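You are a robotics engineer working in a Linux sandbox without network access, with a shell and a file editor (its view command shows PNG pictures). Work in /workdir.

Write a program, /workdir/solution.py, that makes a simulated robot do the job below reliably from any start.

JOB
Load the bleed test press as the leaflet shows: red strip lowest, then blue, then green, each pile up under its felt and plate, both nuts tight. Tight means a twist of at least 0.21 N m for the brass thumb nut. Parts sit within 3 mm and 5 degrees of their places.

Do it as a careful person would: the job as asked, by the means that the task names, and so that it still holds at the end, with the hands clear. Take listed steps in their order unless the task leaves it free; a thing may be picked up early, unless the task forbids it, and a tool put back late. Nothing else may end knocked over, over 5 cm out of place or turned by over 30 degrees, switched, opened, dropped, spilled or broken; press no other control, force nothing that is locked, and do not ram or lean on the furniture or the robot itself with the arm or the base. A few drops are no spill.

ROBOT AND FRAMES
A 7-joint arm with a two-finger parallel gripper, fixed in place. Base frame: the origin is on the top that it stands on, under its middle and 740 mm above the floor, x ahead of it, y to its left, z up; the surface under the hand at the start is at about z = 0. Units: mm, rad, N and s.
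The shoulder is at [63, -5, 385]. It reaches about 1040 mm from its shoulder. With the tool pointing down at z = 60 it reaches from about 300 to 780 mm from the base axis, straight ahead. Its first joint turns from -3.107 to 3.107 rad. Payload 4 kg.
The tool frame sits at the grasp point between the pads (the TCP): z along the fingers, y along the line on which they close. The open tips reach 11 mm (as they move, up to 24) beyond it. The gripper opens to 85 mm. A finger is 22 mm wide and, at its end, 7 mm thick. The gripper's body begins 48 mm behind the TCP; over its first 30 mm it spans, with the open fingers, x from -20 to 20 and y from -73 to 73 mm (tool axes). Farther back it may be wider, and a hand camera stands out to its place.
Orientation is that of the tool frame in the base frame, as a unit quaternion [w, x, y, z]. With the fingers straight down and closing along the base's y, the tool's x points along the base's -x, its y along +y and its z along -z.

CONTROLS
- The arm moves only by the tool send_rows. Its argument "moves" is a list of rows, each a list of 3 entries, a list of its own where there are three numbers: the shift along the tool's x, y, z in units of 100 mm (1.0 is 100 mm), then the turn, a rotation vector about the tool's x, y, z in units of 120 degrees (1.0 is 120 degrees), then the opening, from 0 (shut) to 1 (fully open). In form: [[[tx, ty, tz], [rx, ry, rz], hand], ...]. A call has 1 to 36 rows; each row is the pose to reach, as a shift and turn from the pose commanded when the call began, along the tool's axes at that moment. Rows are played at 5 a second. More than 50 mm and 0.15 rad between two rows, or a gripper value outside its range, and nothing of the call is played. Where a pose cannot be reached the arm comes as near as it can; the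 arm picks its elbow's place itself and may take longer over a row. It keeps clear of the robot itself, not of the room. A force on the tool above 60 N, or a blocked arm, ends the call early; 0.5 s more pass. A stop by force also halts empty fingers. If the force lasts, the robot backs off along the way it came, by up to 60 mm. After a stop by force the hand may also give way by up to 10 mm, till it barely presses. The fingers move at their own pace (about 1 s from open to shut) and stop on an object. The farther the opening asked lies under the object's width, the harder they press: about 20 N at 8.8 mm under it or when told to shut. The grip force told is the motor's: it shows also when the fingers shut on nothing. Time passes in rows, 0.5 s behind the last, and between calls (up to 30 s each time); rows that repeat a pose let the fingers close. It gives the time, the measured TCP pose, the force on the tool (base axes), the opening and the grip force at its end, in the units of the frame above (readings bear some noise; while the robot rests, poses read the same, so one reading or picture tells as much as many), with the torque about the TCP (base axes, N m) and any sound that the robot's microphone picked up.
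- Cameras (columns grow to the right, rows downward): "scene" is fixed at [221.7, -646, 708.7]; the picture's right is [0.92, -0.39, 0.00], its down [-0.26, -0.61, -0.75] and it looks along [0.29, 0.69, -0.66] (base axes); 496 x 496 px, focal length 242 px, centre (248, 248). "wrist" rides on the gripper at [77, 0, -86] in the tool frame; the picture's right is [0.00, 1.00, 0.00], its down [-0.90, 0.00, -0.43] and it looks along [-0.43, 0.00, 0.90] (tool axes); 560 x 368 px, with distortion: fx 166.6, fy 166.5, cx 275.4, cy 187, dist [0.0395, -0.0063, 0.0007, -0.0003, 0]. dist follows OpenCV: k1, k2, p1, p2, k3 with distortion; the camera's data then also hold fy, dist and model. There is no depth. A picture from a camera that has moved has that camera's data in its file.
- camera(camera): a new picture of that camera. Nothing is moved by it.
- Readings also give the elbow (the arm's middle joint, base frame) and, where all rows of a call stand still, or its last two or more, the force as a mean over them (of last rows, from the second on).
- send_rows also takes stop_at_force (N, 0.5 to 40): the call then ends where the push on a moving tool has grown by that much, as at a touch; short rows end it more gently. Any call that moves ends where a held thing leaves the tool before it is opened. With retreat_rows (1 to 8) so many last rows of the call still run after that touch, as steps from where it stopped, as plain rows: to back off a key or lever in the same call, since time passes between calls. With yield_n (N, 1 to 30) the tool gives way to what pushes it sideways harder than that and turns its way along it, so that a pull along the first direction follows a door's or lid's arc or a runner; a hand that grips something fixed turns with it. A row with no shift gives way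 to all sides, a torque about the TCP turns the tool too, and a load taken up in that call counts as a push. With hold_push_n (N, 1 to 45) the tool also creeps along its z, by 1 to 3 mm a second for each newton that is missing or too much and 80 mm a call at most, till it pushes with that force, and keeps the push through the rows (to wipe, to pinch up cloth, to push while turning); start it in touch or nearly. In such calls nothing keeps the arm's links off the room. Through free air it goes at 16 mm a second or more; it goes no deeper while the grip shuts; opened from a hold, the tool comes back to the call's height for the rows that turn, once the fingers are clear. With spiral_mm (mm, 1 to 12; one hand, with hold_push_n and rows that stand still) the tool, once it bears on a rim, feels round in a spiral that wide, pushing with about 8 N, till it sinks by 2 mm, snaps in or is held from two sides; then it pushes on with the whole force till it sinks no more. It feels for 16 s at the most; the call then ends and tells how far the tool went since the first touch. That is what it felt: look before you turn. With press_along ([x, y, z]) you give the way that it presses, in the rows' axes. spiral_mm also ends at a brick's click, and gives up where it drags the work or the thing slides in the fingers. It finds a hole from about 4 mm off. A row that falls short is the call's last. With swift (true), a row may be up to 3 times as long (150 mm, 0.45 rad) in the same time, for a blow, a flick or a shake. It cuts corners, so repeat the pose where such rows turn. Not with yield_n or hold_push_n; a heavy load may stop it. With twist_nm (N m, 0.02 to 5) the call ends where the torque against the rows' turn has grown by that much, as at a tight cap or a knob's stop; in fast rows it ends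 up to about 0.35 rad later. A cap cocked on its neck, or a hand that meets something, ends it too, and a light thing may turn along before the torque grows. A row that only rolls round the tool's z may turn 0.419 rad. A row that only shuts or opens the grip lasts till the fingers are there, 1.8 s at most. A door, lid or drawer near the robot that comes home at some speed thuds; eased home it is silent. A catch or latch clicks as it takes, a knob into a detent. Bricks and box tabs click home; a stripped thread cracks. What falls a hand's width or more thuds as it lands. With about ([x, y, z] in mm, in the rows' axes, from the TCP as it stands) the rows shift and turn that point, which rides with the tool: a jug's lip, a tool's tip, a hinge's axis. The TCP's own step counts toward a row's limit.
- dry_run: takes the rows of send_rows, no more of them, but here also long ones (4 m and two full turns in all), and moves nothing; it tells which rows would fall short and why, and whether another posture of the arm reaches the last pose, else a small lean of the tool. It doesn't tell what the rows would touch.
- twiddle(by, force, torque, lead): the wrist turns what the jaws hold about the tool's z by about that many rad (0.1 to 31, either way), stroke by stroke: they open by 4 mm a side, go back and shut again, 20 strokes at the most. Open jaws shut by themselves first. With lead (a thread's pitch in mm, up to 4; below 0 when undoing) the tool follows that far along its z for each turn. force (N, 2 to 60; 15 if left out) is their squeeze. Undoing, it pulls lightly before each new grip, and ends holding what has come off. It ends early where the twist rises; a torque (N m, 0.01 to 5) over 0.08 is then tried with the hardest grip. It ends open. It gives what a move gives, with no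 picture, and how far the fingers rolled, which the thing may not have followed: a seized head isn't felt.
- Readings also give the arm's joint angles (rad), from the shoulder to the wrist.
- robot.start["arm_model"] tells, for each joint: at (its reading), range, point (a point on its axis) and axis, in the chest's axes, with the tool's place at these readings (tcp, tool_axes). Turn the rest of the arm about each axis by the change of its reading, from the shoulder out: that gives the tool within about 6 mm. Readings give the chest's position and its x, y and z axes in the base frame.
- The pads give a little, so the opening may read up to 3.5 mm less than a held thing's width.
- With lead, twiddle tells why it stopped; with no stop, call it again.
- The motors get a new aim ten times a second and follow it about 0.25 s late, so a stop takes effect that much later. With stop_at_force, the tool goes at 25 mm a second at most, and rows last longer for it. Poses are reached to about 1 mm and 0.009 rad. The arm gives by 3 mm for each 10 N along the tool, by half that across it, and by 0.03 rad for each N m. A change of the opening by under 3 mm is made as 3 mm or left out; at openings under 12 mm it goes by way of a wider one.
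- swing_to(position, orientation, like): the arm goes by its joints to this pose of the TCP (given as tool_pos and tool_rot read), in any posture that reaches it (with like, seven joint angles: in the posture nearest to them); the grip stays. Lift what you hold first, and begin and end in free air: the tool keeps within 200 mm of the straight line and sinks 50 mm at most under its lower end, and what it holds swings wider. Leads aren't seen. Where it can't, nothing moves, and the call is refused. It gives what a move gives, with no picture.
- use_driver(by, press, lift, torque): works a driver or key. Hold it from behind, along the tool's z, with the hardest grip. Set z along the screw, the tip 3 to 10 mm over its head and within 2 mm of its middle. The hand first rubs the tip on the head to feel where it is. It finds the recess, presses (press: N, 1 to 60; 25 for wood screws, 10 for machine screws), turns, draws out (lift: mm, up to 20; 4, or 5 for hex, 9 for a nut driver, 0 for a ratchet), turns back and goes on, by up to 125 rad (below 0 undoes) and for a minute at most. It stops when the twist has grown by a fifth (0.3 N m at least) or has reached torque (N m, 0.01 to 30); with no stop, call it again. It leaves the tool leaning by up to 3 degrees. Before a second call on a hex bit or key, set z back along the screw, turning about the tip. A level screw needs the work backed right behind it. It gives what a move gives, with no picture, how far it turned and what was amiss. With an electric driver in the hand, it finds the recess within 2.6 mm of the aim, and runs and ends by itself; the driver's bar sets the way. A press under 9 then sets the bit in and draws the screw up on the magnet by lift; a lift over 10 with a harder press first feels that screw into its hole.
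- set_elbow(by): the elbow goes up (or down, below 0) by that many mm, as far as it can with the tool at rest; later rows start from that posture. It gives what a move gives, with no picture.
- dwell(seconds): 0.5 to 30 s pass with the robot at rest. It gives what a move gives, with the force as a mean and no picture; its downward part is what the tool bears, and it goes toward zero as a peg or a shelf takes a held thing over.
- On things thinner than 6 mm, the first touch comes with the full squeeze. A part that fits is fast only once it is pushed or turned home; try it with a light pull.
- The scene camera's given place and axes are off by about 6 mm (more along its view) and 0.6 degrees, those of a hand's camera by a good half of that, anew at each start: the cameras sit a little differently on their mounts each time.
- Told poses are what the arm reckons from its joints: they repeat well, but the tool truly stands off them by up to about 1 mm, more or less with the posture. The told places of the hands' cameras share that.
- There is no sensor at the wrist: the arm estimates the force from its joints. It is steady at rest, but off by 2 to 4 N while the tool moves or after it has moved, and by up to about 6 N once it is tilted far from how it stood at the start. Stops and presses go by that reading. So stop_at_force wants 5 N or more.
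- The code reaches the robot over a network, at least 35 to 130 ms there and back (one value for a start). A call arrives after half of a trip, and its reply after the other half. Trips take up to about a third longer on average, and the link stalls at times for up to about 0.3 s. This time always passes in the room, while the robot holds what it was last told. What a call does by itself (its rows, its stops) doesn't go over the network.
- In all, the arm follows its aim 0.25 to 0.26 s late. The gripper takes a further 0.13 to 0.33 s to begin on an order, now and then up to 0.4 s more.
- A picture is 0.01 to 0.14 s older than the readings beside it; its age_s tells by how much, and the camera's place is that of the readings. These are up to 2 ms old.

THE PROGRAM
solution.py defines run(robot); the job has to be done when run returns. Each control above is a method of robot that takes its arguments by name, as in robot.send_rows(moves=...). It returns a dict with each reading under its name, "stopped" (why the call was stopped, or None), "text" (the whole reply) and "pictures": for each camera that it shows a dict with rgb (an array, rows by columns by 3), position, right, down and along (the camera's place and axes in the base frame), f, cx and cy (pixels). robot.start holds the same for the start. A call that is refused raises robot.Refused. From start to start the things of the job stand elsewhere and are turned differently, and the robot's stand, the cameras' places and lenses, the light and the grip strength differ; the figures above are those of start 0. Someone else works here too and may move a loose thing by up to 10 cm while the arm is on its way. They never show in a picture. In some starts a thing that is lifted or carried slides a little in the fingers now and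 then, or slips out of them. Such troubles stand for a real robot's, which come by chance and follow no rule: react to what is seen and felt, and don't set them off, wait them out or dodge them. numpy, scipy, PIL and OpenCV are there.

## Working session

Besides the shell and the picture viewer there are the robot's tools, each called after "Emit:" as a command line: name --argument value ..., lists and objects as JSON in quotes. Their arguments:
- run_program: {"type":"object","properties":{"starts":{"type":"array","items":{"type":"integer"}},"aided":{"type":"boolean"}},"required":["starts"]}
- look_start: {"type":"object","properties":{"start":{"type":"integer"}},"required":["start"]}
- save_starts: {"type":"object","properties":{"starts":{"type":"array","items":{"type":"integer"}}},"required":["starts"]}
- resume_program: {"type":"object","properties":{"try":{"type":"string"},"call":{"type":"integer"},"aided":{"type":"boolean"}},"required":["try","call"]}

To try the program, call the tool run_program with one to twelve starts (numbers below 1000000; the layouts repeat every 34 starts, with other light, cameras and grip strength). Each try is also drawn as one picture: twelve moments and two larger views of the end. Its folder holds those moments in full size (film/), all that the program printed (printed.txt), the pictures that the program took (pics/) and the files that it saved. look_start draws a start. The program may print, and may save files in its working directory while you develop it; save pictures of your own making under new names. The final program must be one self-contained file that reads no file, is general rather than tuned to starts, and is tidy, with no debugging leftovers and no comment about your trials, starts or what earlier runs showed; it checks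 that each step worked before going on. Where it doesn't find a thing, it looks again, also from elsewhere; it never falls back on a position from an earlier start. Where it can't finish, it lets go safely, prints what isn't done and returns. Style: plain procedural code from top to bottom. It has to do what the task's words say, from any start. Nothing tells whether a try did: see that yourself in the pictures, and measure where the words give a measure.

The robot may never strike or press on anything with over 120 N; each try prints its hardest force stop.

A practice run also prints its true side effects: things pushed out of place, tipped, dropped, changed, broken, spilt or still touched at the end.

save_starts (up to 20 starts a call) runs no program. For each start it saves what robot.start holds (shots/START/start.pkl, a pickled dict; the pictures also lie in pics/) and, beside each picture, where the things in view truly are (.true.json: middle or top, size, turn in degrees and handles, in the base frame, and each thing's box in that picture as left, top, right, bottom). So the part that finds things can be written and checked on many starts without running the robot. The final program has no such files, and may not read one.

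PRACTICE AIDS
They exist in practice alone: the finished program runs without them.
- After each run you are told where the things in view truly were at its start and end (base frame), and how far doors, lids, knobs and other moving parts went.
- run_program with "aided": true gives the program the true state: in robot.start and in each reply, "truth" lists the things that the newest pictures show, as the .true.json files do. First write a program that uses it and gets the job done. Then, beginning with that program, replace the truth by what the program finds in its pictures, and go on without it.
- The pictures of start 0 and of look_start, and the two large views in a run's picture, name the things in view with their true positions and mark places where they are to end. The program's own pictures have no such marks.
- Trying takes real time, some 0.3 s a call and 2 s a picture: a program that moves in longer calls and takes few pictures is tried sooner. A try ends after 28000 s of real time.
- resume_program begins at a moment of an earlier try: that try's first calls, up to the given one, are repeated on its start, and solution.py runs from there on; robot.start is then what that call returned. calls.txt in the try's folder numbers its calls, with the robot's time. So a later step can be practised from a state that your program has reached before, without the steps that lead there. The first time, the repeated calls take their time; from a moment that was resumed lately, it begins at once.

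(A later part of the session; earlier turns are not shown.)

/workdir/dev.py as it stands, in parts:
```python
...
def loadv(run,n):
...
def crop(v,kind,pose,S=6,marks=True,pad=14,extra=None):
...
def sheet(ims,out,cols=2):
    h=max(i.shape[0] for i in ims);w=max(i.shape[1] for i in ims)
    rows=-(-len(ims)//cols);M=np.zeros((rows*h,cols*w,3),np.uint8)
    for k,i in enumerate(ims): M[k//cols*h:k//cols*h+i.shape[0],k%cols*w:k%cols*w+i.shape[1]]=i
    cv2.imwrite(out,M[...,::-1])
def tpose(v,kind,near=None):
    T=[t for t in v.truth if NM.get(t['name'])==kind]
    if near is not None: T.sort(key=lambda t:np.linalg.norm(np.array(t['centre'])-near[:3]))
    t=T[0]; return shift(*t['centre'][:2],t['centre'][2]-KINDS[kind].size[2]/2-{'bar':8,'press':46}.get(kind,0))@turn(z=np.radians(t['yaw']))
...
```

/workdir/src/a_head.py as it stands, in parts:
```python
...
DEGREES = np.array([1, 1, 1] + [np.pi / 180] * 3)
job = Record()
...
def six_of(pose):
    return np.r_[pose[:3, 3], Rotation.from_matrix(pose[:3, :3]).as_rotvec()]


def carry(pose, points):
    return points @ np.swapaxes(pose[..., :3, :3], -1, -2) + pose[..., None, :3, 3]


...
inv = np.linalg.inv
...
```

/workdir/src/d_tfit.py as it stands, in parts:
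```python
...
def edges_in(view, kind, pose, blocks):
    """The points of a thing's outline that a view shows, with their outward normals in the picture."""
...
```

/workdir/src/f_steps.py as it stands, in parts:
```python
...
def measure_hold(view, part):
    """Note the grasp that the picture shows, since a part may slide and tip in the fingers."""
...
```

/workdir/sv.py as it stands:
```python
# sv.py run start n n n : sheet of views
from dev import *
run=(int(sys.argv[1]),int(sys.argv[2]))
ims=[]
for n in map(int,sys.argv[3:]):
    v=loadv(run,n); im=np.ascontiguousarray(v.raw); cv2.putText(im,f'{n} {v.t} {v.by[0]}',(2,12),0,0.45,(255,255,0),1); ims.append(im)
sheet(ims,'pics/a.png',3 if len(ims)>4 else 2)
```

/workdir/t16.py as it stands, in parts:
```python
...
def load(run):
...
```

```bash
cd /workdir; awk '$1>280 && $1<440' runs/027_start32/log.txt | cut -c1-190; python3 rel.py 27
```

```text
 296.0 PUT plate True
 297.6 PLAN green strip cost 0 lean -0 along 0 side 0 (666.3 130.2 17.0 y24.0 t0.0)
 300.7   fit locate green strip v 33 (670.0 128.9 17.0 y24.5 t0.0) s0.81 m0.81 err[-0.0 -0.1 z-0.5 y-0.5] tilt 0
 300.7 PLAN green strip cost 0 lean -0 along 0 side 0 (670.0 128.9 17.0 y24.5 t0.0)
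 303.5   fit locate green strip v 34 (667.9 128.1 17.0 y25.0 t0.0) s0.44 m0.44 err[-2.3 0.0 z-0.5 y-0.0] tilt 0
 315.2 PICK green strip True op 40.0 grip 31.0 tip -1.4
 318.4   fit measure_hold green strip v 35 (431.8 131.3 131.5 y-0.1 t0.3) s1.00 m1.00 err[-0.3 0.3 z-1.0 y-0.1] tilt 0
 318.4   fit measure_hold green strip v 35 (431.2 131.3 130.6 y-0.1 t0.6) s1.00 m1.00 err[-0.7 0.3 z-1.9 y-0.1] tilt 0
 318.4   hold (431.2 131.3 130.6 y-0.1 t0.6) err[-0.7 0.3 z-1.9 y-0.1] tilt 0 tip -0.1 op 40.0
 318.4   fit follow_press press v 35 (430.1 248.6 0.0 y-0.1 t0.0) s1.00 m1.00 err[0.1 -1.4 z0.0 y-0.1] tilt 0
 320.0   STOP stopped in row 4: the held thing left the tool; the commande (427.2 249.2 155.1 y-0.3 t0.5) F [-0.8, -1.0, 2.1] T 0.03 op 29.6  ['put_in', 'g']
 320.0   SOUND thud
 320.0 PUT green strip False
 344.9   fit survey_press press v 39 (429.9 249.7 0.0 y-0.0 t0.0) s0.75 m0.72 err[-0.1 -0.3 z0.0 y-0.0] tilt 0
 344.9 SURVEY (429.9 249.7 0.0 y-0.0 t0.0) err[-0.1 -0.3 z0.0 y-0.0] tilt 0
 344.9   fit search_near green strip v 39 (430.4 197.9 10.3 y-0.1 t38.0) s0.89 m0.89 err[-0.6 -1.2 z-1.4 y-0.1] tilt 35
 344.9   fit search_near green strip v 39 (430.4 197.9 10.4 y179.9 t38.0) s0.89 m0.89 err[0.6 1.2 z-1.3 y-0.1] tilt 35
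 344.9   fit search_near green strip v 39 (430.4 197.9 10.3 y-0.1 t38.0) s0.89 m0.89 err[-0.6 -1.2 z-1.4 y-0.1] tilt 35
 344.9   fit search_near green strip v 39 (430.4 197.9 10.3 y179.9 t37.7) s0.80 m0.80 err[0.6 1.2 z-1.4 y-0.1] tilt 35
 344.9 FOUND green strip (430.4 197.9 10.3 y-0.1 t38.0) err[-0.6 -1.2 z-1.4 y-0.1] tilt 35
 351.0 PLAN green strip NONE (430.4 197.9 10.3 y-0.1 t38.0)
 351.0 PICK green strip False op 56.8 grip 0.0 
 372.3   fit survey_press press v 43 (429.7 249.7 0.0 y-0.1 t0.0) s0.74 m0.74 err[-0.3 -0.3 z0.0 y-0.1] tilt 0
 372.3 SURVEY (429.7 249.7 0.0 y-0.1 t0.0) err[-0.3 -0.3 z0.0 y-0.1] tilt 0
 389.0   fit search_near green strip v 47 (430.3 197.8 11.3 y-0.0 t38.3) s0.97 m0.97 err[-0.7 -0.7 z-0.4 y-0.0] tilt 35
 389.0   fit search_near green strip v 47 (430.3 197.8 11.3 y-0.0 t38.4) s0.97 m0.97 err[-0.7 -0.7 z-0.3 y-0.0] tilt 35
 389.0   fit search_near green strip v 47 (430.3 197.8 11.3 y-0.0 t38.4) s0.97 m0.97 err[-0.7 -0.7 z-0.3 y-0.0] tilt 35
 389.0   fit search_near green strip v 47 (430.3 197.8 11.3 y-0.0 t38.2) s0.97 m0.97 err[-0.7 -0.7 z-0.4 y-0.0] tilt 35
 389.0 FOUND green strip (430.3 197.8 11.3 y-0.0 t38.3) err[-0.7 -0.7 z-0.4 y-0.0] tilt 35
 394.6 PLAN green strip NONE (430.3 197.8 11.3 y-0.0 t38.3)
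 394.6 PICK green strip False op 56.4 grip 0.1 
 417.0   fit survey_press press v 51 (429.6 249.7 0.0 y-0.1 t0.0) s0.74 m0.74 err[-0.4 -0.3 z0.0 y-0.1] tilt 0
 417.0 SURVEY (429.6 249.7 0.0 y-0.1 t0.0) err[-0.4 -0.3 z0.0 y-0.1] tilt 0
 433.7   fit search_near green strip v 55 (430.3 198.0 10.8 y-0.1 t38.2) s1.00 m1.00 err[-0.7 -0.9 z-0.8 y-0.1] tilt 35
 433.7   fit search_near green strip v 55 (430.3 198.0 10.8 y-0.1 t38.0) s1.00 m1.00 err[-0.7 -0.9 z-0.9 y-0.1] tilt 35
 433.7   fit search_near green strip v 55 (430.3 198.0 10.8 y-0.1 t38.0) s1.00 m1.00 err[-0.7 -0.9 z-0.9 y-0.1] tilt 35
 433.7   fit search_near green strip v 55 (430.3 198.0 10.8 y-0.1 t38.0) s1.00 m1.00 err[-0.7 -0.9 z-0.9 y-0.1] tilt 35
 433.7 FOUND green strip (430.3 198.0 10.8 y-0.1 t38.2) err[-0.7 -0.9 z-0.8 y-0.1] tilt 35
1 red 24 v14(0 0 y1) felt31 v18(0 0 y0) blue43 v25(1 0 y0) felt51 v29(0 0 y0) gree63 v36(0 0 y0) felt71 v54(0 0 y0)
23 red 24 v14(-1 0 y-1) felt31 v18(-1 0 y0) blue43 v25(0 -1 y0) felt51 v29(0 0 y0) gree63 v36(0 -1 y0) felt71 v54(-1 -1 y0)
24 red 24 v14(-1 -1 y0) felt31 v18(-1 0 y0) blue43 v25(0 -1 y0) felt51 v29(0 0 y1) gree63 v36(-1 -1 y0) felt71 v54(0 0 y1)
25 red 24 v14(-1 0 y0) felt31 v18(0 0 y-1) blue43 v25(1 0 y0) felt51 v29(0 0 y0) gree63 v37(-1 0 y0) felt71 v94(0 0 y0)
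26 red 24 v14(0 1 y0) felt31 v18(0 0 y0) blue43 v25(0 0 y0) felt51 v29(0 1 y0) gree63 v36(0 -1 y0) felt71 v54(-1 1 y0)
27 red 24 v14(0 0 y0) felt31 v18(-1 0 y0) blue43 v25(0 0 y0) felt51 v29(0 0 y0) gree63 v36(0 -1 y0) felt71 v54(0 0 y0)
28 red 24 v14(1 1 y0) felt31 v18(-1 1 y0) blue43 v25(-0 0 y0) felt51 v29(-0 0 y0) gree63 v36(-1 -1 y-1) felt71 v54(-1 -1 y0)
29 red 24 v14(0 1 y0) felt31 v34(1 -1 y0) blue43 v51(1 0 y0) felt51 v55(0 0 y0) gree63 v62(1 -2 y0) felt70 v66(1 -2 y0) felt51 v67(0 0 y0) felt70 v67(1 -2 y0) felt51 v68(0 0 y0) felt70 v68(1 -2 y0) felt51 v69(0 0 y0) felt70 v69(1 -2 y0) felt51 v70(0 0 y0) felt70 v70(1 -2 y0) felt51 v71(0 0 y0) felt70 v71(1 -2 y0) felt51 v72(0 0 y0) felt70 v72(1 -2 y0) felt51 v73(0 0 y0) felt70 v73(1 -2 y0) felt51 v74(0 0 y0) felt70 v74(1 -2 y0) felt51 v75(0 0 y0) felt70 v75(1 -2 y0) felt51 v76(0 0 y0) felt70 v76(1 -2 y0) felt51 v77(0 0 y0) felt70 v77(1 -2 y0) felt51 v78(0 0 y0) felt70 v78(1 -2 y0) felt51 v79(0 0 y0) felt70 v79(1 -2 y0) felt51 v80(0 0 y0) felt70 v80(1 -2 y0) felt51 v81(0 0 y0) felt70 v81(1 -2 y0) felt51 v82(0 0 y0) felt70 v82(1 -2 y0) felt51 v83(0 0 y0) felt70 v83(1 -2 y0) felt51 v84(0 0 y0) felt70 v84(1 -2 y0) felt51 v85(0 0 y0) felt70 v85(1 -2 y0) felt51 v86(0 0 y0) felt70 v86(1 -2 y0) felt51 v87(0 0 y0) felt70 v87(1 -2 y0) felt51 v88(0 0 y0) felt70 v88(1 -2 y0) felt51 v89(0 0 y0) felt70 v89(1 -2 y0) felt51 v90(0 0 y0) felt70 v90(1 -2 y0) felt51 v91(0 0 y0) felt70 v91(0 -2 y0) felt51 v92(0 0 y0) felt71 v92(1 -2 y0)
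30 red 24 v14(0 0 y0) felt31 v18(1 -1 y0) blue43 v25(0 -1 y0) felt51 v29(0 -1 y0) gree63 v36(-1 0 y0) felt71 v54(-1 0 y0)
31 red 24 v14(0 -1 y0) felt31 v18(0 0 y0) blue43 v25(0 0 y0) felt51 v29(-1 0 y0) gree63 v36(0 -1 y0) felt71 v65(0 -1 y0)
32 red 24 v14(0 0 y0) felt31 v18(-1 0 y0) blue43 v25(1 0 y0) felt51 v29(-1 -1 y0)
33 red 24 v14(-1 0 y0) felt31 v18(-1 0 y0) blue43 v34(1 0 y0) felt51 v38(-1 0 y0) gree63 v45(0 0 y0) felt71 v63(0 1 y1)
```

```bash
cd /workdir && python3 sv.py 27 32 44 45 46 47; for s in 25 29 30 31 33; do echo == $s; grep -E "STOP|SOUND|FOUND|PICK.*False|PUT.*False|NONE|ASKEW|WORK|TRAVEL False|SETDOWN|NUTSEARCH" runs/027_start$s/log.txt | cut -c1-190; done
```

```text
== 25
 394.3   STOP stopped in row 7: the force on the tool changed by as much a (435.1 199.5 91.0 y-0.1 t11.8) F [-0.3, -0.4, -0.3] T 0.02 op 56.1  ['lower_onto_posts', 'put_in']
 411.0   STOP stopped in row 8: the held thing left the tool; the commande (409.8 294.1 168.1 y4.1 t0.2) F [-1.5, -0.4, 0.0] T -0.1 op 0.0  ['take', 'g']
 411.8 PICK bar False op 0.0 grip 30.9 
 452.9 FOUND bar (407.7 294.6 0.0 y4.1 t0.0) err[-0.3 -0.4 z0.0 y0.1] tilt 0
 535.4   STOP stopped in row 10: the force on the tool changed by as much  (488.1 199.9 121.5 y-0.2 t0.7) F [1.5, -0.4, 1.7] T 0.04 op 27.3  ['lower_onto_posts', 'put_in']
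 554.5   STOP stopped in row 7: the held thing left the tool; the commande (386.3 358.1 129.3 y29.7 t0.5) F [-0.9, -1.1, -0.1] T 0.05 op 18.0  ['take', 'g']
 555.4 PICK nut False op 18.0 grip 0.1 
 610.5 NUTSEARCH [380.3 312.3   8. ] tilt 180 az 0 TRUE [([380.0, 313.0, 8.0], 180)] v 71
 610.5 FOUND nut (380.3 312.3 16.0 y180.0 t180.0) err[-0.3 -0.7 z0.0 y0.0] tilt 180
 654.1 SETDOWN nut cost 3 (499.6 -50.9 0.7 y30.1 t0.1) planned (499.3 -50.7 0.0 y29.8 t0.0)
 711.1 NUTSEARCH [497.8 -51.8  14. ] tilt 90 az 30 TRUE [([498.0, -52.0, 14.0], 90)] v 80
 711.1 FOUND nut (490.8 -55.8 14.0 y30.0 t90.0) err[-0.0 0.3 z0.0 y0.0] tilt 90
 754.3 SETDOWN nut cost 3 (499.7 4.6 -0.2 y29.8 t0.2) planned (499.6 4.5 0.0 y29.9 t0.0)
 809.8 NUTSEARCH [500.6   5.1   8. ] tilt 0 az 0 TRUE [([501.0, 5.0, 8.0], 0)] v 89
 809.8 FOUND nut (500.6 5.1 0.0 y0.0 t0.0) err[-0.4 0.1 z0.0 y0.0] tilt 0
 839.9   STOP stopped in row 9: the force on the tool changed by as much a (371.2 199.3 121.5 y-0.3 t1.8) F [-0.1, -1.3, 0.6] T 0.15 op 26.7  ['lower_onto_posts', 'put_in']
== 29
 113.2 ASKEW red strip
 173.5 FOUND red strip (429.1 202.7 17.0 y0.2 t0.0) err[-0.9 1.7 z-1.5 y0.2] tilt 0
 196.2   STOP stopped in row 14: the force on the tool changed by as much  (428.7 202.7 37.6 y0.3 t0.1) F [-0.3, 0.3, 0.7] T 0.03 op 55.9  ['feel_to', 'take']
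 294.4   STOP stopped in row 5: the force on the tool changed by as much a (429.9 201.1 50.8 y0.0 t0.5) F [-1.2, 1.0, 1.5] T 0.03 op 55.9  ['lower_onto_posts', 'put_in']
 315.0   SOUND thud
 315.7   STOP the held thing left the tool; the commanded pose is now the  (598.4 320.1 153.1 y0.8 t0.0) F [-0.9, 1.5, 0.2] T -0.09 op 29.9  ['put_in', 'g']
 315.7   TRAVEL False (430.2 82.6 153.2 y0.1 t180.0) want [ 0.2  0.6 -0.   2.1  0.   0.5 -0.2] got [ 0.5  1.   0.   1.1 -0.   1.1 -0.5]
 315.7 PUT blue strip False
 358.9 FOUND blue strip (601.9 320.7 17.0 y1.3 t0.0) err[-1.1 1.7 z-0.5 y0.3] tilt 0
 470.3   STOP stopped in row 12: the force on the tool changed by as much  (430.0 199.1 123.7 y0.5 t0.3) F [-0.4, 0.9, 1.8] T 0.01 op 55.9  ['feel_to', 'work_down']
 476.4   STOP stopped in row 12: the force on the tool changed by as much  (430.6 199.8 89.8 y0.1 t0.2) F [-0.3, 4.1, -0.3] T -0.08 op 55.9  ['feel_to', 'work_down']
 478.5   STOP stopped in row 4: the force on the tool changed by as much a (430.6 199.9 89.9 y0.1 t0.1) F [0.1, 4.2, -0.2] T -0.16 op 55.9  ['feel_to', 'work_down']
 483.8   STOP stopped in row 4: the force on the tool changed by as much a (430.6 199.8 89.9 y0.1 t0.4) F [0.4, 3.2, -0.3] T -0.1 op 55.9  ['feel_to', 'work_down']
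 485.9   STOP stopped in row 4: the force on the tool changed by as much a (430.7 199.9 89.7 y0.1 t0.4) F [1.4, 3.4, 0.6] T -0.03 op 55.9  ['feel_to', 'work_down']
 491.2   STOP stopped in row 3: the force on the tool changed by as much a (428.8 199.8 89.9 y0.1 t0.4) F [0.1, 3.0, 0.9] T 0.15 op 55.9  ['feel_to', 'work_down']
 493.3   STOP stopped in row 4: the force on the tool changed by as much a (429.0 200.2 89.3 y0.1 t0.3) F [0.7, 2.1, -0.4] T 0.03 op 55.9  ['feel_to', 'work_down']
 497.1   STOP stopped in row 4: the force on the tool changed by as much a (430.1 200.0 89.6 y0.1 t0.2) F [0.6, 0.5, -0.5] T -0.11 op 55.9  ['feel_to', 'work_down']
 499.9 WORK 59.99999999999999 [0. 1.]
 604.7   STOP stopped in row 12: the force on the tool changed by as much  (435.8 199.2 124.4 y0.2 t11.9) F [-0.7, 2.2, 0.5] T 0.23 op 55.9  ['feel_to', 'work_down']
 607.8   STOP stopped in row 9: the force on the tool changed by as much a (435.6 199.3 124.2 y0.2 t12.0) F [-1.3, 2.9, 0.6] T 0.22 op 55.9  ['feel_to', 'work_down']
 614.0   STOP stopped in row 8: the force on the tool changed by as much a (437.1 199.4 124.4 y0.2 t11.9) F [-2.4, 0.4, -0.8] T 0.08 op 55.9  ['feel_to', 'work_down']
 616.9   STOP stopped in row 8: the force on the tool changed by as much a (437.2 198.9 124.3 y0.1 t12.2) F [-1.0, 1.1, -1.0] T 0.04 op 55.9  ['feel_to', 'work_down']
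 623.0   STOP stopped in row 7: the force on the tool changed by as much a (434.9 199.4 124.2 y0.0 t12.4) F [-0.7, 2.0, -0.2] T 0.02 op 55.9  ['feel_to', 'work_down']
 626.2 WORK 103.0 [-1.6  0. ]
 630.7   STOP stopped in row 7: the force on the tool changed by as much a (434.2 199.8 90.1 y0.2 t12.6) F [-0.3, 3.8, 1.3] T 0.03 op 55.9  ['lower_onto_posts', 'put_in']
 694.4   STOP stopped in row 4: the held thing left the tool; the commande (488.8 198.8 157.8 y0.1 t0.3) F [-0.8, 0.5, -1.1] T 0.19 op 18.4  ['put_in', 'g']
 694.4   SOUND thud
 694.4 PUT nut False
 748.8 NUTSEARCH [535.8 132.7   8. ] tilt 0 az 0 TRUE [([536.0, 131.0, 8.0], 0)] v 84
 748.8 FOUND nut (535.8 132.7 0.0 y0.0 t0.0) err[-0.2 1.7 z0.0 y0.0] tilt 0
 780.3   STOP stopped in row 9: the force on the tool changed by as much a (488.0 200.1 121.3 y-0.2 t0.5) F [1.2, 5.1, -3.0] T 0.19 op 26.9  ['lower_onto_posts', 'put_in']
 813.4   STOP stopped in row 9: the force on the tool changed by as much a (372.4 200.0 121.4 y0.3 t0.8) F [-1.2, 2.9, 0.3] T 0.08 op 27.6  ['lower_onto_posts', 'put_in']
== 30
 472.8   STOP stopped in row 8: the force on the tool changed by as much a (487.9 249.2 121.8 y-0.3 t1.7) F [3.4, 0.6, -4.2] T 0.14 op 28.1  ['lower_onto_posts', 'put_in']
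 508.3   STOP stopped in row 10: the force on the tool changed by as much  (371.3 249.3 121.7 y-0.2 t1.6) F [-0.3, -1.5, 0.4] T 0.05 op 28.1  ['lower_onto_posts', 'put_in']
== 31
 307.7   STOP stopped in row 12: the force on the tool changed by as much  (435.2 199.2 91.7 y-0.1 t16.1) F [2.3, -1.2, 2.9] T 0.08 op 56.0  ['feel_to', 'work_down']
 309.9   STOP stopped in row 4: the force on the tool changed by as much a (435.1 199.3 91.8 y-0.1 t16.2) F [1.4, -0.7, 2.5] T -0.1 op 56.0  ['feel_to', 'work_down']
 315.9 WORK 59.99999999999999 [1. 0.]
 377.9 PUT felt False
 389.9   STOP stopped in row 7: the force on the tool changed by as much a (762.9 314.6 41.2 y-11.9 t24.4) F [-1.6, 1.2, 3.3] T 0.02 op 40.0  ['feel_to', 'set_down']
 392.5   STOP stopped in row 6: the force on the tool changed by as much a (763.7 314.7 41.4 y-11.9 t24.0) F [-1.5, 1.8, 1.6] T -0.08 op 40.0  ['feel_to', 'set_down']
 396.4 SETDOWN felt cost 1 (771.1 313.2 30.8 y-11.8 t0.3) planned (771.2 312.8 17.3 y-12.0 t0.6)
 420.7   TRAVEL False (771.1 313.2 175.0 y149.8 t180.0) want None got [ 0.5  0.6 -0.1  1.9  0.   0.6  2.2]
 425.3   TRAVEL False (771.1 313.2 175.0 y66.7 t180.0) want None got [ 0.4  1.2 -0.   0.5  0.   1.4  2.2]
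 430.4   TRAVEL False (771.1 313.2 175.0 y-19.2 t180.0) want None got [ 0.4  1.2  0.   0.5 -0.   1.4  0.8]
 435.7   TRAVEL False (771.1 313.2 175.0 y-102.3 t180.0) want None got [ 0.4  1.2  0.   0.5 -0.   1.4 -0.7]
 440.8 FOUND felt (773.0 312.6 17.0 y168.1 t0.0) err[-0.1 0.4 z0.0 y0.1] tilt 0
 522.6   STOP stopped in row 6: the force on the tool changed by as much a (438.3 199.1 91.5 y-0.1 t23.9) F [2.2, 1.3, 1.7] T 0.22 op 56.0  ['lower_onto_posts', 'put_in']
 559.9   STOP stopped in row 6: the force on the tool changed by as much a (429.5 199.4 117.0 y0.3 t0.3) F [0.1, 0.7, -0.1] T 0.2 op 14.0  ['lower_onto_posts', 'put_in']
 597.7   STOP stopped in row 8: the force on the tool changed by as much a (487.6 199.5 121.5 y-0.1 t0.9) F [1.8, 1.0, 0.3] T 0.05 op 28.0  ['lower_onto_posts', 'put_in']
 629.2   STOP stopped in row 8: the force on the tool changed by as much a (370.3 199.4 121.4 y-0.2 t2.2) F [0.6, 1.5, 2.1] T 0.13 op 27.7  ['lower_onto_posts', 'put_in']
== 33
 178.4   STOP stopped in row 12: the force on the tool changed by as much  (429.5 250.3 88.1 y-0.2 t0.4) F [0.7, -0.2, -1.9] T -0.09 op 56.0  ['feel_to', 'work_down']
 192.8 PICK blue strip False op 56.8 grip 0.1 
 235.1 FOUND blue strip (655.6 278.2 17.0 y161.8 t0.0) err[0.5 -0.1 z-0.5 y0.8] tilt 0
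 340.2   STOP stopped in row 12: the force on the tool changed by as much  (429.4 249.9 89.2 y-0.0 t0.3) F [-1.1, -0.2, -0.4] T 0.04 op 56.0  ['feel_to', 'work_down']
 550.2   STOP stopped in row 9: the force on the tool changed by as much a (371.4 249.8 121.2 y0.2 t0.3) F [0.1, 0.6, -1.3] T -0.04 op 27.2  ['lower_onto_posts', 'put_in']
```

View /workdir/pics/a.png

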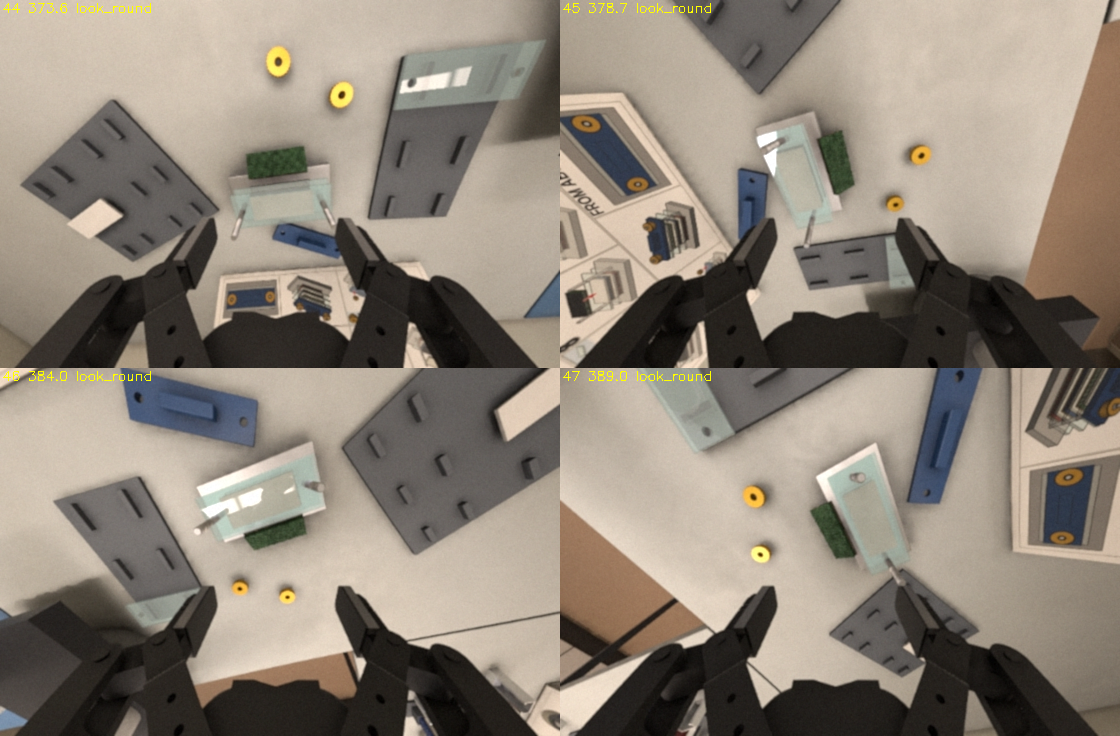

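```bash
cd /workdir && grep -H -E "left the tool" runs/0{15,16,17,18,19,20,21,25,27}_*/log.txt 2>/dev/null | sed 's#runs/##; s#/log.txt:##; s/the held thing left the tool; the commande//; s/stopped in //' | cut -c1-170; awk '$1>365 && $1<380' runs/027_start31/log.txt | cut -c1-170;  awk '$1>185 && $1<195' runs/027_start33/log.txt | cut -c1-170; awk '$1>90 && $1<114' runs/027_start29/log.txt | cut -c1-170
```

```text
019_start3 279.6   STOP row 6:  (222.5 112.0 102.6 y4.2 t19.8) F [0.8, 0.5, -0.5] T 0.16 op 46.5  ['move', 'pick_up']
021_start11 803.8   STOP row 2:  (362.6 252.1 146.7 y122.8 t1.6) F [0.0, -2.1, -2.2] T -0.09 op 0.0  ['rise', 'let_go']
021_start18 413.8   STOP row 6:  (362.4 252.9 127.5 y59.8 t0.1) F [-2.3, 1.9, -3.1] T -0.06 op 0.0  ['pick_up', 'g']
021_start18 516.7   STOP row 8:  (564.9 -22.9 159.7 y-0.2 t0.1) F [-1.4, 0.6, -3.0] T 0.01 op 17.6  ['pick_up', 'g']
021_start4 444.6   STOP row 4:  (33.6 597.1 90.0 y84.9 t0.3) F [0.5, -0.8, -0.2] T -0.13 op 0.0  ['pick_up', 'g']
021_start5 109.3   STOP row 12: the held thing left the tool; the command (445.8 163.8 83.1 y44.8 t0.2) F [0.4, 0.2, 1.6] T 0.14 op 30.4  ['feel_to', 'lower_between_posts
025_start16 831.7   STOP row 15: the held thing left the tool; the command (758.2 314.4 71.7 y-0.1 t29.8) F [0.4, -0.5, -0.4] T 0.16 op 29.7  ['feel_to', 'let_go']
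025_start16 907.3   STOP d pose is now the  (702.1 245.0 143.0 y1.5 t15.9) F [-0.6, -0.4, -0.6] T 0.15 op 30.4  ['put_in', 'g']
025_start3 473.0   STOP row 8:  (393.6 56.1 158.8 y-59.8 t0.3) F [1.9, 0.3, -0.7] T 0.08 op 18.5  ['pick_up', 'g']
025_start3 700.5   STOP d pose is now the  (490.5 32.3 160.8 y0.1 t5.6) F [1.5, 0.5, -0.5] T 0.1 op 18.2  ['put_in', 'g']
027_start25 411.0   STOP row 8:  (409.8 294.1 168.1 y4.1 t0.2) F [-1.5, -0.4, 0.0] T -0.1 op 0.0  ['take', 'g']
027_start25 554.5   STOP row 7:  (386.3 358.1 129.3 y29.7 t0.5) F [-0.9, -1.1, -0.1] T 0.05 op 18.0  ['take', 'g']
027_start29 315.7   STOP d pose is now the  (598.4 320.1 153.1 y0.8 t0.0) F [-0.9, 1.5, 0.2] T -0.09 op 29.9  ['put_in', 'g']
027_start29 694.4   STOP row 4:  (488.8 198.8 157.8 y0.1 t0.3) F [-0.8, 0.5, -1.1] T 0.19 op 18.4  ['put_in', 'g']
027_start32 320.0   STOP row 4:  (427.2 249.2 155.1 y-0.3 t0.5) F [-0.8, -1.0, 2.1] T 0.03 op 29.6  ['put_in', 'g']
 372.5 PICK felt True op 40.0 grip 22.8 tip -3.5
 377.9   fit measure_hold felt v 39 (429.5 80.9 139.7 y-0.2 t13.9) s1.00 m1.00 err[-0.6 -0.3 z6.7 y-0.2] tilt 1
 377.9   fit measure_hold felt v 39 (429.0 81.2 141.7 y0.2 t8.6) s0.75 m0.75 err[-1.0 0.1 z8.6 y0.2] tilt 1
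 377.9   hold (429.0 81.1 141.7 y0.0 t8.5) err[-1.0 0.0 z8.6 y0.0] tilt 1 tip -14.0 op 40.0
 377.9   fit follow_press press v 39 (429.6 199.2 0.0 y0.0 t0.0) s0.88 m0.88 err[-0.4 -0.8 z0.0 y0.0] tilt 0
 377.9   fit see_top green strip v 39 (430.7 198.7 58.0 y-0.3 t0.0) s1.00 m1.00 err[0.7 -0.3 z0.5 y-0.3] tilt 0
 377.9 PUT felt False
 187.3 PUT plate True
 188.8 PLAN blue strip cost 1 lean -0 along 0 side 0 (653.5 277.6 17.0 y160.0 t0.0)
 192.8   fit locate blue strip v 22 (655.0 278.7 17.0 y161.5 t0.0) s0.25 m0.25 err[1.2 -0.4 z-0.5 y0.5] tilt 0
 192.8 PICK blue strip False op 56.8 grip 0.1 
  96.8 PICK red strip True op 40.0 grip 27.7 tip -1.1
  99.7   fit measure_hold red strip v 13 (428.6 82.8 131.4 y0.4 t0.4) s1.00 m1.00 err[-0.4 0.8 z-1.1 y0.4] tilt 1
  99.7   fit measure_hold red strip v 13 (429.2 82.8 132.3 y0.3 t1.3) s1.00 m1.00 err[0.1 0.7 z-0.2 y0.3] tilt 1
  99.7   hold (429.2 82.6 132.3 y0.1 t1.2) err[0.1 0.6 z-0.2 y0.1] tilt 1 tip -0.9 op 40.0
  99.7   fit follow_press press v 13 (429.2 200.6 0.0 y-0.0 t0.0) s0.95 m0.95 err[-0.8 0.6 z0.0 y-0.0] tilt 0
 113.2 PUT red strip True
 113.2   fit lies_right red strip v 14 (429.6 203.2 18.0 y0.4 t0.0) s1.00 m1.00 err[-0.4 2.2 z-0.5 y0.4] tilt 0
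 113.2 ASKEW red strip
```

```bash
cd /workdir && awk '$1>350 && $1<380' runs/027_start31/log.txt | cut -c1-170; cat > t33.py <<'E'
from dev import *
v=loadv((27,31),39)
part=job.held
pose=job.tool@inv(part.grasp)
print(pose[:3,3], six_of(pose)/DEGREES, tpose(v,'felt',pose[:3,3])[:3,3])
a=crop(v,'felt',pose,5,pad=30); b=crop(v,'felt',pose,5,False,pad=30)
measure_hold(v,part); p2=job.tool@inv(part.grasp)
c=crop(v,'felt',pose,5,pad=30,extra=carry(inv(pose)@p2,edges_in(v,'felt',p2,()).points))
sheet([a,b,c],'pics/a.png',1)
E
python3 t33.py; cat t27.py
```

```text
 353.5 PUT green strip True
 353.5   fit lies_right green strip v 36 (430.2 199.0 58.0 y0.2 t0.0) s1.00 m1.00 err[0.2 -0.0 z0.5 y0.2] tilt 0
 355.2 PLAN felt cost 12 lean -16 along -0 side 0 (768.6 312.4 17.0 y168.0 t0.0)
 359.9   fit locate felt v 37 (770.9 312.8 17.0 y168.2 t0.0) s1.00 m1.00 err[0.1 0.2 z0.0 y0.2] tilt 0
 359.9 PLAN felt cost 12 lean -16 along -0 side 0 (770.9 312.8 17.0 y168.2 t0.0)
 362.8   fit locate felt v 38 (770.9 312.8 17.0 y168.1 t0.0) s1.00 m1.00 err[0.0 0.3 z0.0 y0.1] tilt 0
 372.5 PICK felt True op 40.0 grip 22.8 tip -3.5
 377.9   fit measure_hold felt v 39 (429.5 80.9 139.7 y-0.2 t13.9) s1.00 m1.00 err[-0.6 -0.3 z6.7 y-0.2] tilt 1
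 377.9   fit measure_hold felt v 39 (429.0 81.2 141.7 y0.2 t8.6) s0.75 m0.75 err[-1.0 0.1 z8.6 y0.2] tilt 1
 377.9   hold (429.0 81.1 141.7 y0.0 t8.5) err[-1.0 0.0 z8.6 y0.0] tilt 1 tip -14.0 op 40.0
 377.9   fit follow_press press v 39 (429.6 199.2 0.0 y0.0 t0.0) s0.88 m0.88 err[-0.4 -0.8 z0.0 y0.0] tilt 0
 377.9   fit see_top green strip v 39 (430.7 198.7 58.0 y-0.3 t0.0) s1.00 m1.00 err[0.7 -0.3 z0.5 y-0.3] tilt 0
 377.9 PUT felt False
[429.14  81.02 132.38] [429.14  81.02 132.38  -0.24   0.18   0.08] [429.  81. 133.]
from dev import *
import multiprocessing as mp
def work(a):
    run,s=a; out=[]
    for n in range(len(glob.glob(rundir((run,s))+'/v*.pkl'))):
        r=pickle.load(open(rundir((run,s))+f'/v{n:03d}.pkl','rb'))
        if r['by'][0]!='put_in' or not r['truth']: continue
        v=loadv((run,s),n); part=job.held
        if not hasattr(part,'grasp'): continue
        kind=part.kind; pose=job.tool@inv(part.grasp)
        try: T=tpose(v,kind,pose[:3,3])
        except: continue
        if distance(T,pose)>20: continue
        tilt=min([t for t in v.truth if NM.get(t['name'])==kind],key=lambda t:np.linalg.norm(t['centre']-pose[:3,3]))['tilt']
        if tilt>90: continue
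        row=lambda p,sh:np.r_[((inv(pose)@p)[:3,3]-(inv(pose)@T)[:3,3])[[0,2]],np.degrees(six_of(inv(pose)@p)[4]),(inv(pose)@p)[2,3],sh]
        res=[row(pose,0)]
        for sp,sl in ((None,(0.6,0.4,2,1,1.5,0.4)),((0,0,3,1,1.5,0),(0.6,0.4,2,1,1.5,0.4)),((5, 0, 4, 3, 6, 0), (3, 0.4, 3, 3, 4, 0.4))):
            f = fit([v], kind, pose if sp is None else best_outline([v], kind, shift(z=-2)@pose, sp), sl)
            res.append(row(f.pose,f.share))
        out.append((run,s,n,kind,np.array(res),tilt))
    return out
if __name__=='__main__':
    A=[(int(d[5:8]),int(d.split('start')[1])) for d in sorted(glob.glob('runs/02[15]_*')+glob.glob('runs/019_*'))]
    R=sum(mp.Pool(2).map(work,A),[]); pickle.dump(R,open('hold.pkl','wb'))
```

View /workdir/pics/a.png

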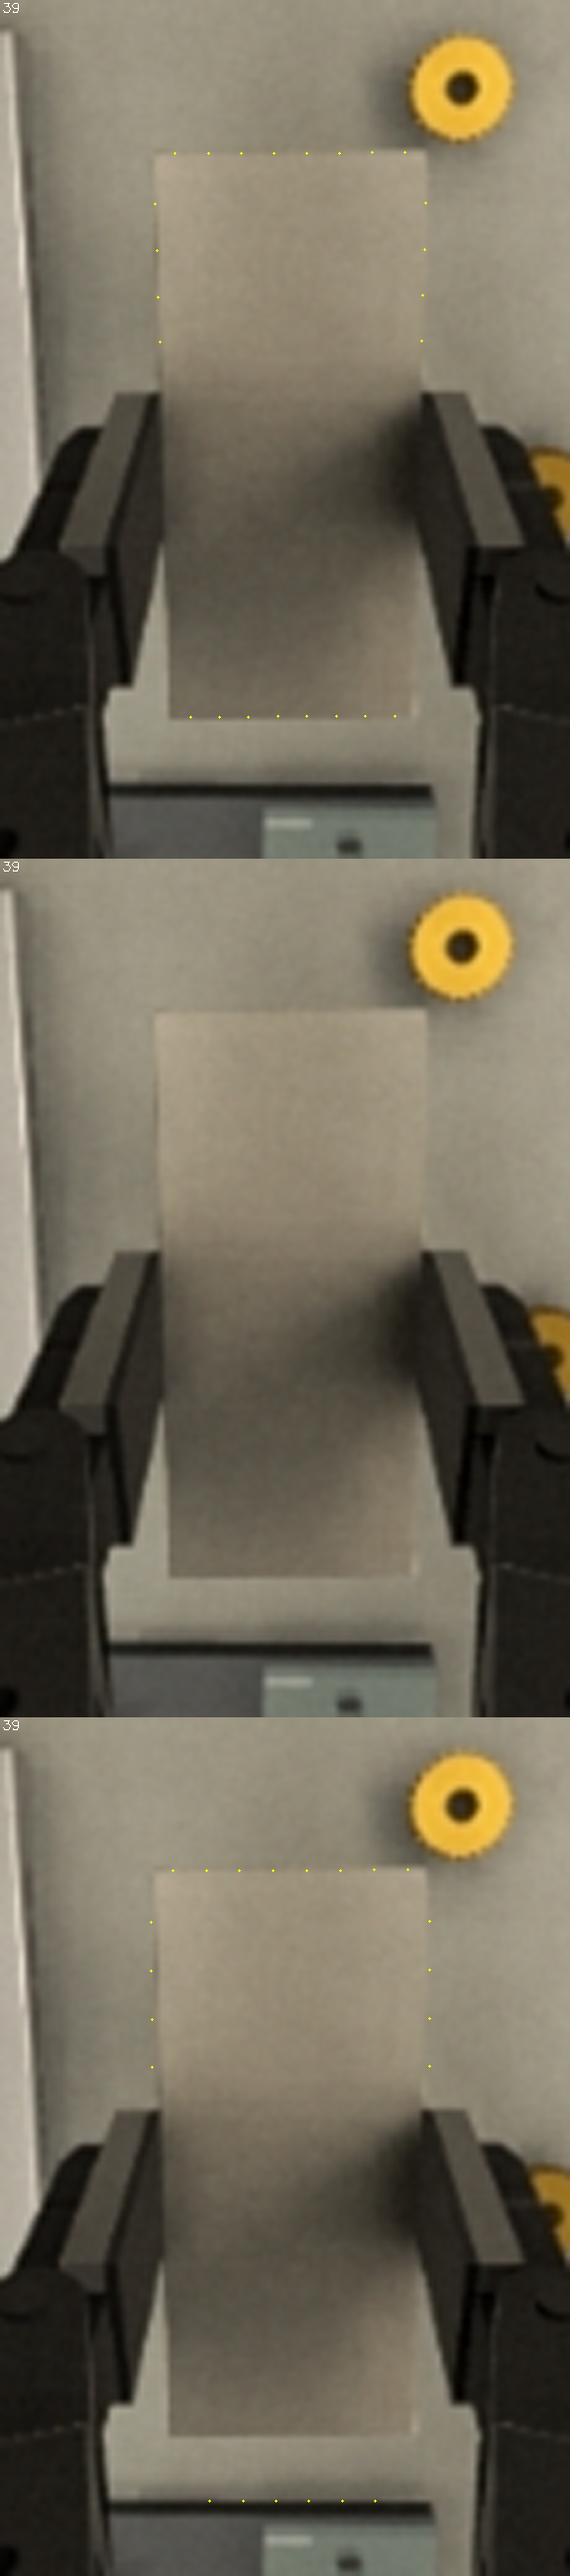

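```bash
cd /workdir && nproc && sed -i "s#glob.glob('runs/02\[15\]_\*')#glob.glob('runs/02[157]_*')#; s/mp.Pool(2)/mp.Pool(4)/" t27.py && time python3 t27.py && cat > t34.py <<'E'
import pickle,numpy as np
np.set_printoptions(precision=1,suppress=True,linewidth=200)
R=pickle.load(open('hold.pkl','rb')); print(len(R))
# rows: nominal, still, sunk, loose ; cols: errx, errz, pitch, dz, share
def rule_old(r):
    k=3 if r[3,4]>max(r[2,4]+0.18,0.5) and r[3,3]<2.5 else 2
    return k if r[k,4]>0.35 else 0
def rule_new(r):
    m=[0.35]+[r[k,4]-h if r[k,3]<2.5 else -1 for k,h in ((1,0),(2,0.05),(3,0.2))]
    return int(np.argmax(m))
for rule in (rule_old,rule_new):
    E=np.array([r[4][rule(r[4])] for r in R]); K=np.array([rule(r[4]) for r in R])
    print(rule.__name__,np.bincount(K),'rms x z',np.sqrt((E[:,:2]**2).mean(0)))
    for r,e,k in zip(R,E,K):
        if abs(e[0])>1.8 or abs(e[1])>2.8 or abs(abs(e[2])-r[5])>4: print('  ',r[:4],'k',k,'tilt',r[5],r[4].round(2).tolist())
E
python3 t34.py
```

```text
2
486
rule_old [  0   0 473  13] rms x z [0.8 1.1]
   (19, 4, 51, 'plate') k 2 tilt 0 [[1.61, -0.09, 0.0, 0.0, 0.0], [2.03, 0.31, -0.25, 0.4, 0.68], [2.02, 0.29, -0.25, 0.39, 0.68], [2.05, 0.35, -0.28, 0.44, 0.71]]
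   (19, 9, 41, 'plate') k 2 tilt 0 [[-2.01, 0.46, -0.0, 0.0, 0.0], [-2.01, 0.45, -0.34, -0.01, 0.71], [-2.0, 0.47, -0.34, 0.0, 0.71], [-0.06, 0.89, -0.06, 0.43, 0.61]]
   (21, 11, 21, 'plate') k 2 tilt 1 [[-0.42, 0.2, -0.0, 0.0, 0.0], [0.14, 0.63, 0.24, 0.43, 0.74], [-0.12, -3.47, -0.27, -3.67, 0.71], [0.09, -2.05, -1.29, -2.25, 0.71]]
   (21, 13, 27, 'red strip') k 2 tilt 8 [[0.23, -0.21, -0.0, -0.0, 0.0], [-0.15, -2.23, -0.11, -2.02, 0.88], [-0.16, -2.22, -0.19, -2.01, 0.88], [-0.36, -2.55, 0.11, -2.34, 0.88]]
   (21, 4, 17, 'felt') k 2 tilt 1 [[1.48, 0.3, 0.0, 0.0, 0.0], [1.85, 1.21, 0.18, 0.91, 0.81], [1.92, 1.38, 0.03, 1.08, 0.81], [1.96, 1.41, 0.05, 1.11, 0.81]]
   (21, 4, 21, 'plate') k 2 tilt 0 [[1.81, 0.4, -0.0, 0.0, 0.0], [1.99, 1.09, 0.08, 0.69, 0.9], [1.99, 1.08, 0.09, 0.68, 0.9], [2.04, 1.31, -0.08, 0.91, 0.93]]
   (21, 4, 59, 'nut') k 2 tilt 0 [[1.87, -0.5, 0.0, 0.0, 0.0], [2.05, 1.4, 0.25, 1.91, 1.0], [2.14, 1.52, 0.23, 2.03, 1.0], [2.56, 1.95, -0.13, 2.45, 1.0]]
   (21, 6, 42, 'blue strip') k 3 tilt 8 [[-1.47, 2.72, 0.0, 0.0, 0.0], [-0.52, 1.05, 0.71, -1.68, 0.88], [-0.59, 1.07, 1.18, -1.65, 0.75], [-0.27, 1.54, 0.58, -1.18, 0.94]]
   (25, 19, 21, 'plate') k 2 tilt 0 [[1.11, -0.2, -0.0, 0.0, 0.0], [0.89, -1.41, 1.39, -1.21, 0.71], [0.95, -3.4, -0.71, -3.2, 0.82], [0.94, -3.44, -0.68, -3.24, 0.82]]
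   (25, 19, 32, 'plate') k 2 tilt 0 [[0.8, -0.3, -0.0, 0.0, 0.0], [0.85, -1.73, 1.4, -1.42, 0.75], [0.94, -3.58, -0.84, -3.27, 0.79], [0.95, -3.54, -0.85, -3.24, 0.82]]
   (25, 20, 24, 'blue strip') k 2 tilt 0 [[-2.52, 0.19, 0.0, 0.0, 0.0], [-2.06, -0.43, -1.07, -0.62, 0.81], [-2.01, -0.34, -1.17, -0.53, 0.81], [-1.8, -0.08, -1.32, -0.27, 0.75]]
   (27, 1, 17, 'felt') k 2 tilt 0 [[-0.44, -0.8, 0.0, 0.0, 0.0], [0.24, 0.02, 0.03, 0.82, 0.69], [-0.14, -4.63, -1.43, -3.83, 0.4], [0.87, 6.96, 11.82, 7.76, 0.56]]
   (27, 23, 13, 'red strip') k 2 tilt 0 [[2.78, -0.4, 0.0, 0.0, 0.0], [1.82, 0.33, -0.49, 0.72, 1.0], [2.22, 1.0, -1.11, 1.39, 1.0], [1.46, -0.19, -0.1, 0.2, 1.0]]
   (27, 28, 39, 'felt') k 2 tilt 0 [[2.52, 0.84, -0.0, 0.0, 0.0], [2.54, -0.01, 0.49, -0.84, 1.0], [2.5, -0.03, 0.5, -0.87, 1.0], [2.5, -0.03, 0.51, -0.87, 1.0]]
   (27, 31, 21, 'plate') k 2 tilt 0 [[-0.23, -0.0, 0.0, 0.0, 0.0], [0.13, -1.3, 1.62, -1.3, 0.86], [0.16, -3.09, -0.45, -3.09, 0.75], [0.17, -3.09, -0.45, -3.08, 0.79]]
   (27, 31, 39, 'felt') k 2 tilt 1 [[0.14, -0.62, 0.0, 0.0, 0.0], [0.11, -0.36, 0.35, 0.25, 1.0], [-0.02, 8.65, 8.34, 9.27, 0.75], [0.51, 6.74, 13.63, 7.36, 1.0]]
rule_new [  2 436  46   2] rms x z [0.8 0.9]
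   (19, 4, 51, 'plate') k 1 tilt 0 [[1.61, -0.09, 0.0, 0.0, 0.0], [2.03, 0.31, -0.25, 0.4, 0.68], [2.02, 0.29, -0.25, 0.39, 0.68], [2.05, 0.35, -0.28, 0.44, 0.71]]
   (19, 9, 41, 'plate') k 1 tilt 0 [[-2.01, 0.46, -0.0, 0.0, 0.0], [-2.01, 0.45, -0.34, -0.01, 0.71], [-2.0, 0.47, -0.34, 0.0, 0.71], [-0.06, 0.89, -0.06, 0.43, 0.61]]
   (21, 13, 27, 'red strip') k 1 tilt 8 [[0.23, -0.21, -0.0, -0.0, 0.0], [-0.15, -2.23, -0.11, -2.02, 0.88], [-0.16, -2.22, -0.19, -2.01, 0.88], [-0.36, -2.55, 0.11, -2.34, 0.88]]
   (21, 13, 67, 'felt') k 1 tilt 0 [[2.53, -0.59, -0.0, 0.0, 0.0], [2.0, 0.76, -0.38, 1.35, 0.8], [2.16, 0.92, -0.48, 1.51, 0.8], [0.51, -0.56, 0.45, 0.04, 1.0]]
   (21, 4, 17, 'felt') k 1 tilt 1 [[1.48, 0.3, 0.0, 0.0, 0.0], [1.85, 1.21, 0.18, 0.91, 0.81], [1.92, 1.38, 0.03, 1.08, 0.81], [1.96, 1.41, 0.05, 1.11, 0.81]]
   (21, 4, 21, 'plate') k 1 tilt 0 [[1.81, 0.4, -0.0, 0.0, 0.0], [1.99, 1.09, 0.08, 0.69, 0.9], [1.99, 1.08, 0.09, 0.68, 0.9], [2.04, 1.31, -0.08, 0.91, 0.93]]
   (21, 4, 59, 'nut') k 1 tilt 0 [[1.87, -0.5, 0.0, 0.0, 0.0], [2.05, 1.4, 0.25, 1.91, 1.0], [2.14, 1.52, 0.23, 2.03, 1.0], [2.56, 1.95, -0.13, 2.45, 1.0]]
   (21, 6, 42, 'blue strip') k 1 tilt 8 [[-1.47, 2.72, 0.0, 0.0, 0.0], [-0.52, 1.05, 0.71, -1.68, 0.88], [-0.59, 1.07, 1.18, -1.65, 0.75], [-0.27, 1.54, 0.58, -1.18, 0.94]]
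   (21, 7, 49, 'nut') k 1 tilt 1 [[1.24, -0.6, -0.0, 0.0, 0.0], [1.81, 0.22, 0.69, 0.82, 1.0], [1.77, 0.22, 0.87, 0.82, 1.0], [2.99, 1.44, -0.56, 2.04, 1.0]]
   (25, 19, 21, 'plate') k 2 tilt 0 [[1.11, -0.2, -0.0, 0.0, 0.0], [0.89, -1.41, 1.39, -1.21, 0.71], [0.95, -3.4, -0.71, -3.2, 0.82], [0.94, -3.44, -0.68, -3.24, 0.82]]
   (25, 20, 24, 'blue strip') k 1 tilt 0 [[-2.52, 0.19, 0.0, 0.0, 0.0], [-2.06, -0.43, -1.07, -0.62, 0.81], [-2.01, -0.34, -1.17, -0.53, 0.81], [-1.8, -0.08, -1.32, -0.27, 0.75]]
   (25, 21, 32, 'plate') k 1 tilt 3 [[-0.11, 6.61, -0.0, 0.0, 0.0], [-0.36, 3.24, 2.17, -3.37, 0.72], [-0.09, -0.36, -2.21, -6.97, 0.74], [-0.11, -0.3, -2.08, -6.91, 0.74]]
   (25, 3, 46, 'bar') k 1 tilt 0 [[0.41, 5.1, -0.0, 0.0, 0.0], [1.02, 4.23, 3.97, -0.87, 0.82], [1.43, 0.02, 0.33, -5.08, 0.86], [1.48, 0.19, 0.12, -4.92, 0.87]]
   (27, 23, 13, 'red strip') k 1 tilt 0 [[2.78, -0.4, 0.0, 0.0, 0.0], [1.82, 0.33, -0.49, 0.72, 1.0], [2.22, 1.0, -1.11, 1.39, 1.0], [1.46, -0.19, -0.1, 0.2, 1.0]]
   (27, 24, 28, 'felt') k 1 tilt 1 [[1.4, 0.6, 0.0, 0.0, 0.0], [1.8, 0.14, 0.33, -0.46, 1.0], [1.78, 0.09, 0.37, -0.51, 1.0], [1.9, 0.3, 0.23, -0.31, 1.0]]
   (27, 28, 28, 'felt') k 1 tilt 0 [[1.51, 0.3, -0.0, 0.0, 0.0], [1.81, 0.56, 0.19, 0.25, 1.0], [1.76, 0.5, 0.24, 0.2, 1.0], [2.02, 0.77, 0.06, 0.47, 1.0]]
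   (27, 28, 39, 'felt') k 1 tilt 0 [[2.52, 0.84, -0.0, 0.0, 0.0], [2.54, -0.01, 0.49, -0.84, 1.0], [2.5, -0.03, 0.5, -0.87, 1.0], [2.5, -0.03, 0.51, -0.87, 1.0]]
real	0m57.637s
user	1m44.857s
sys	0m5.481s
```

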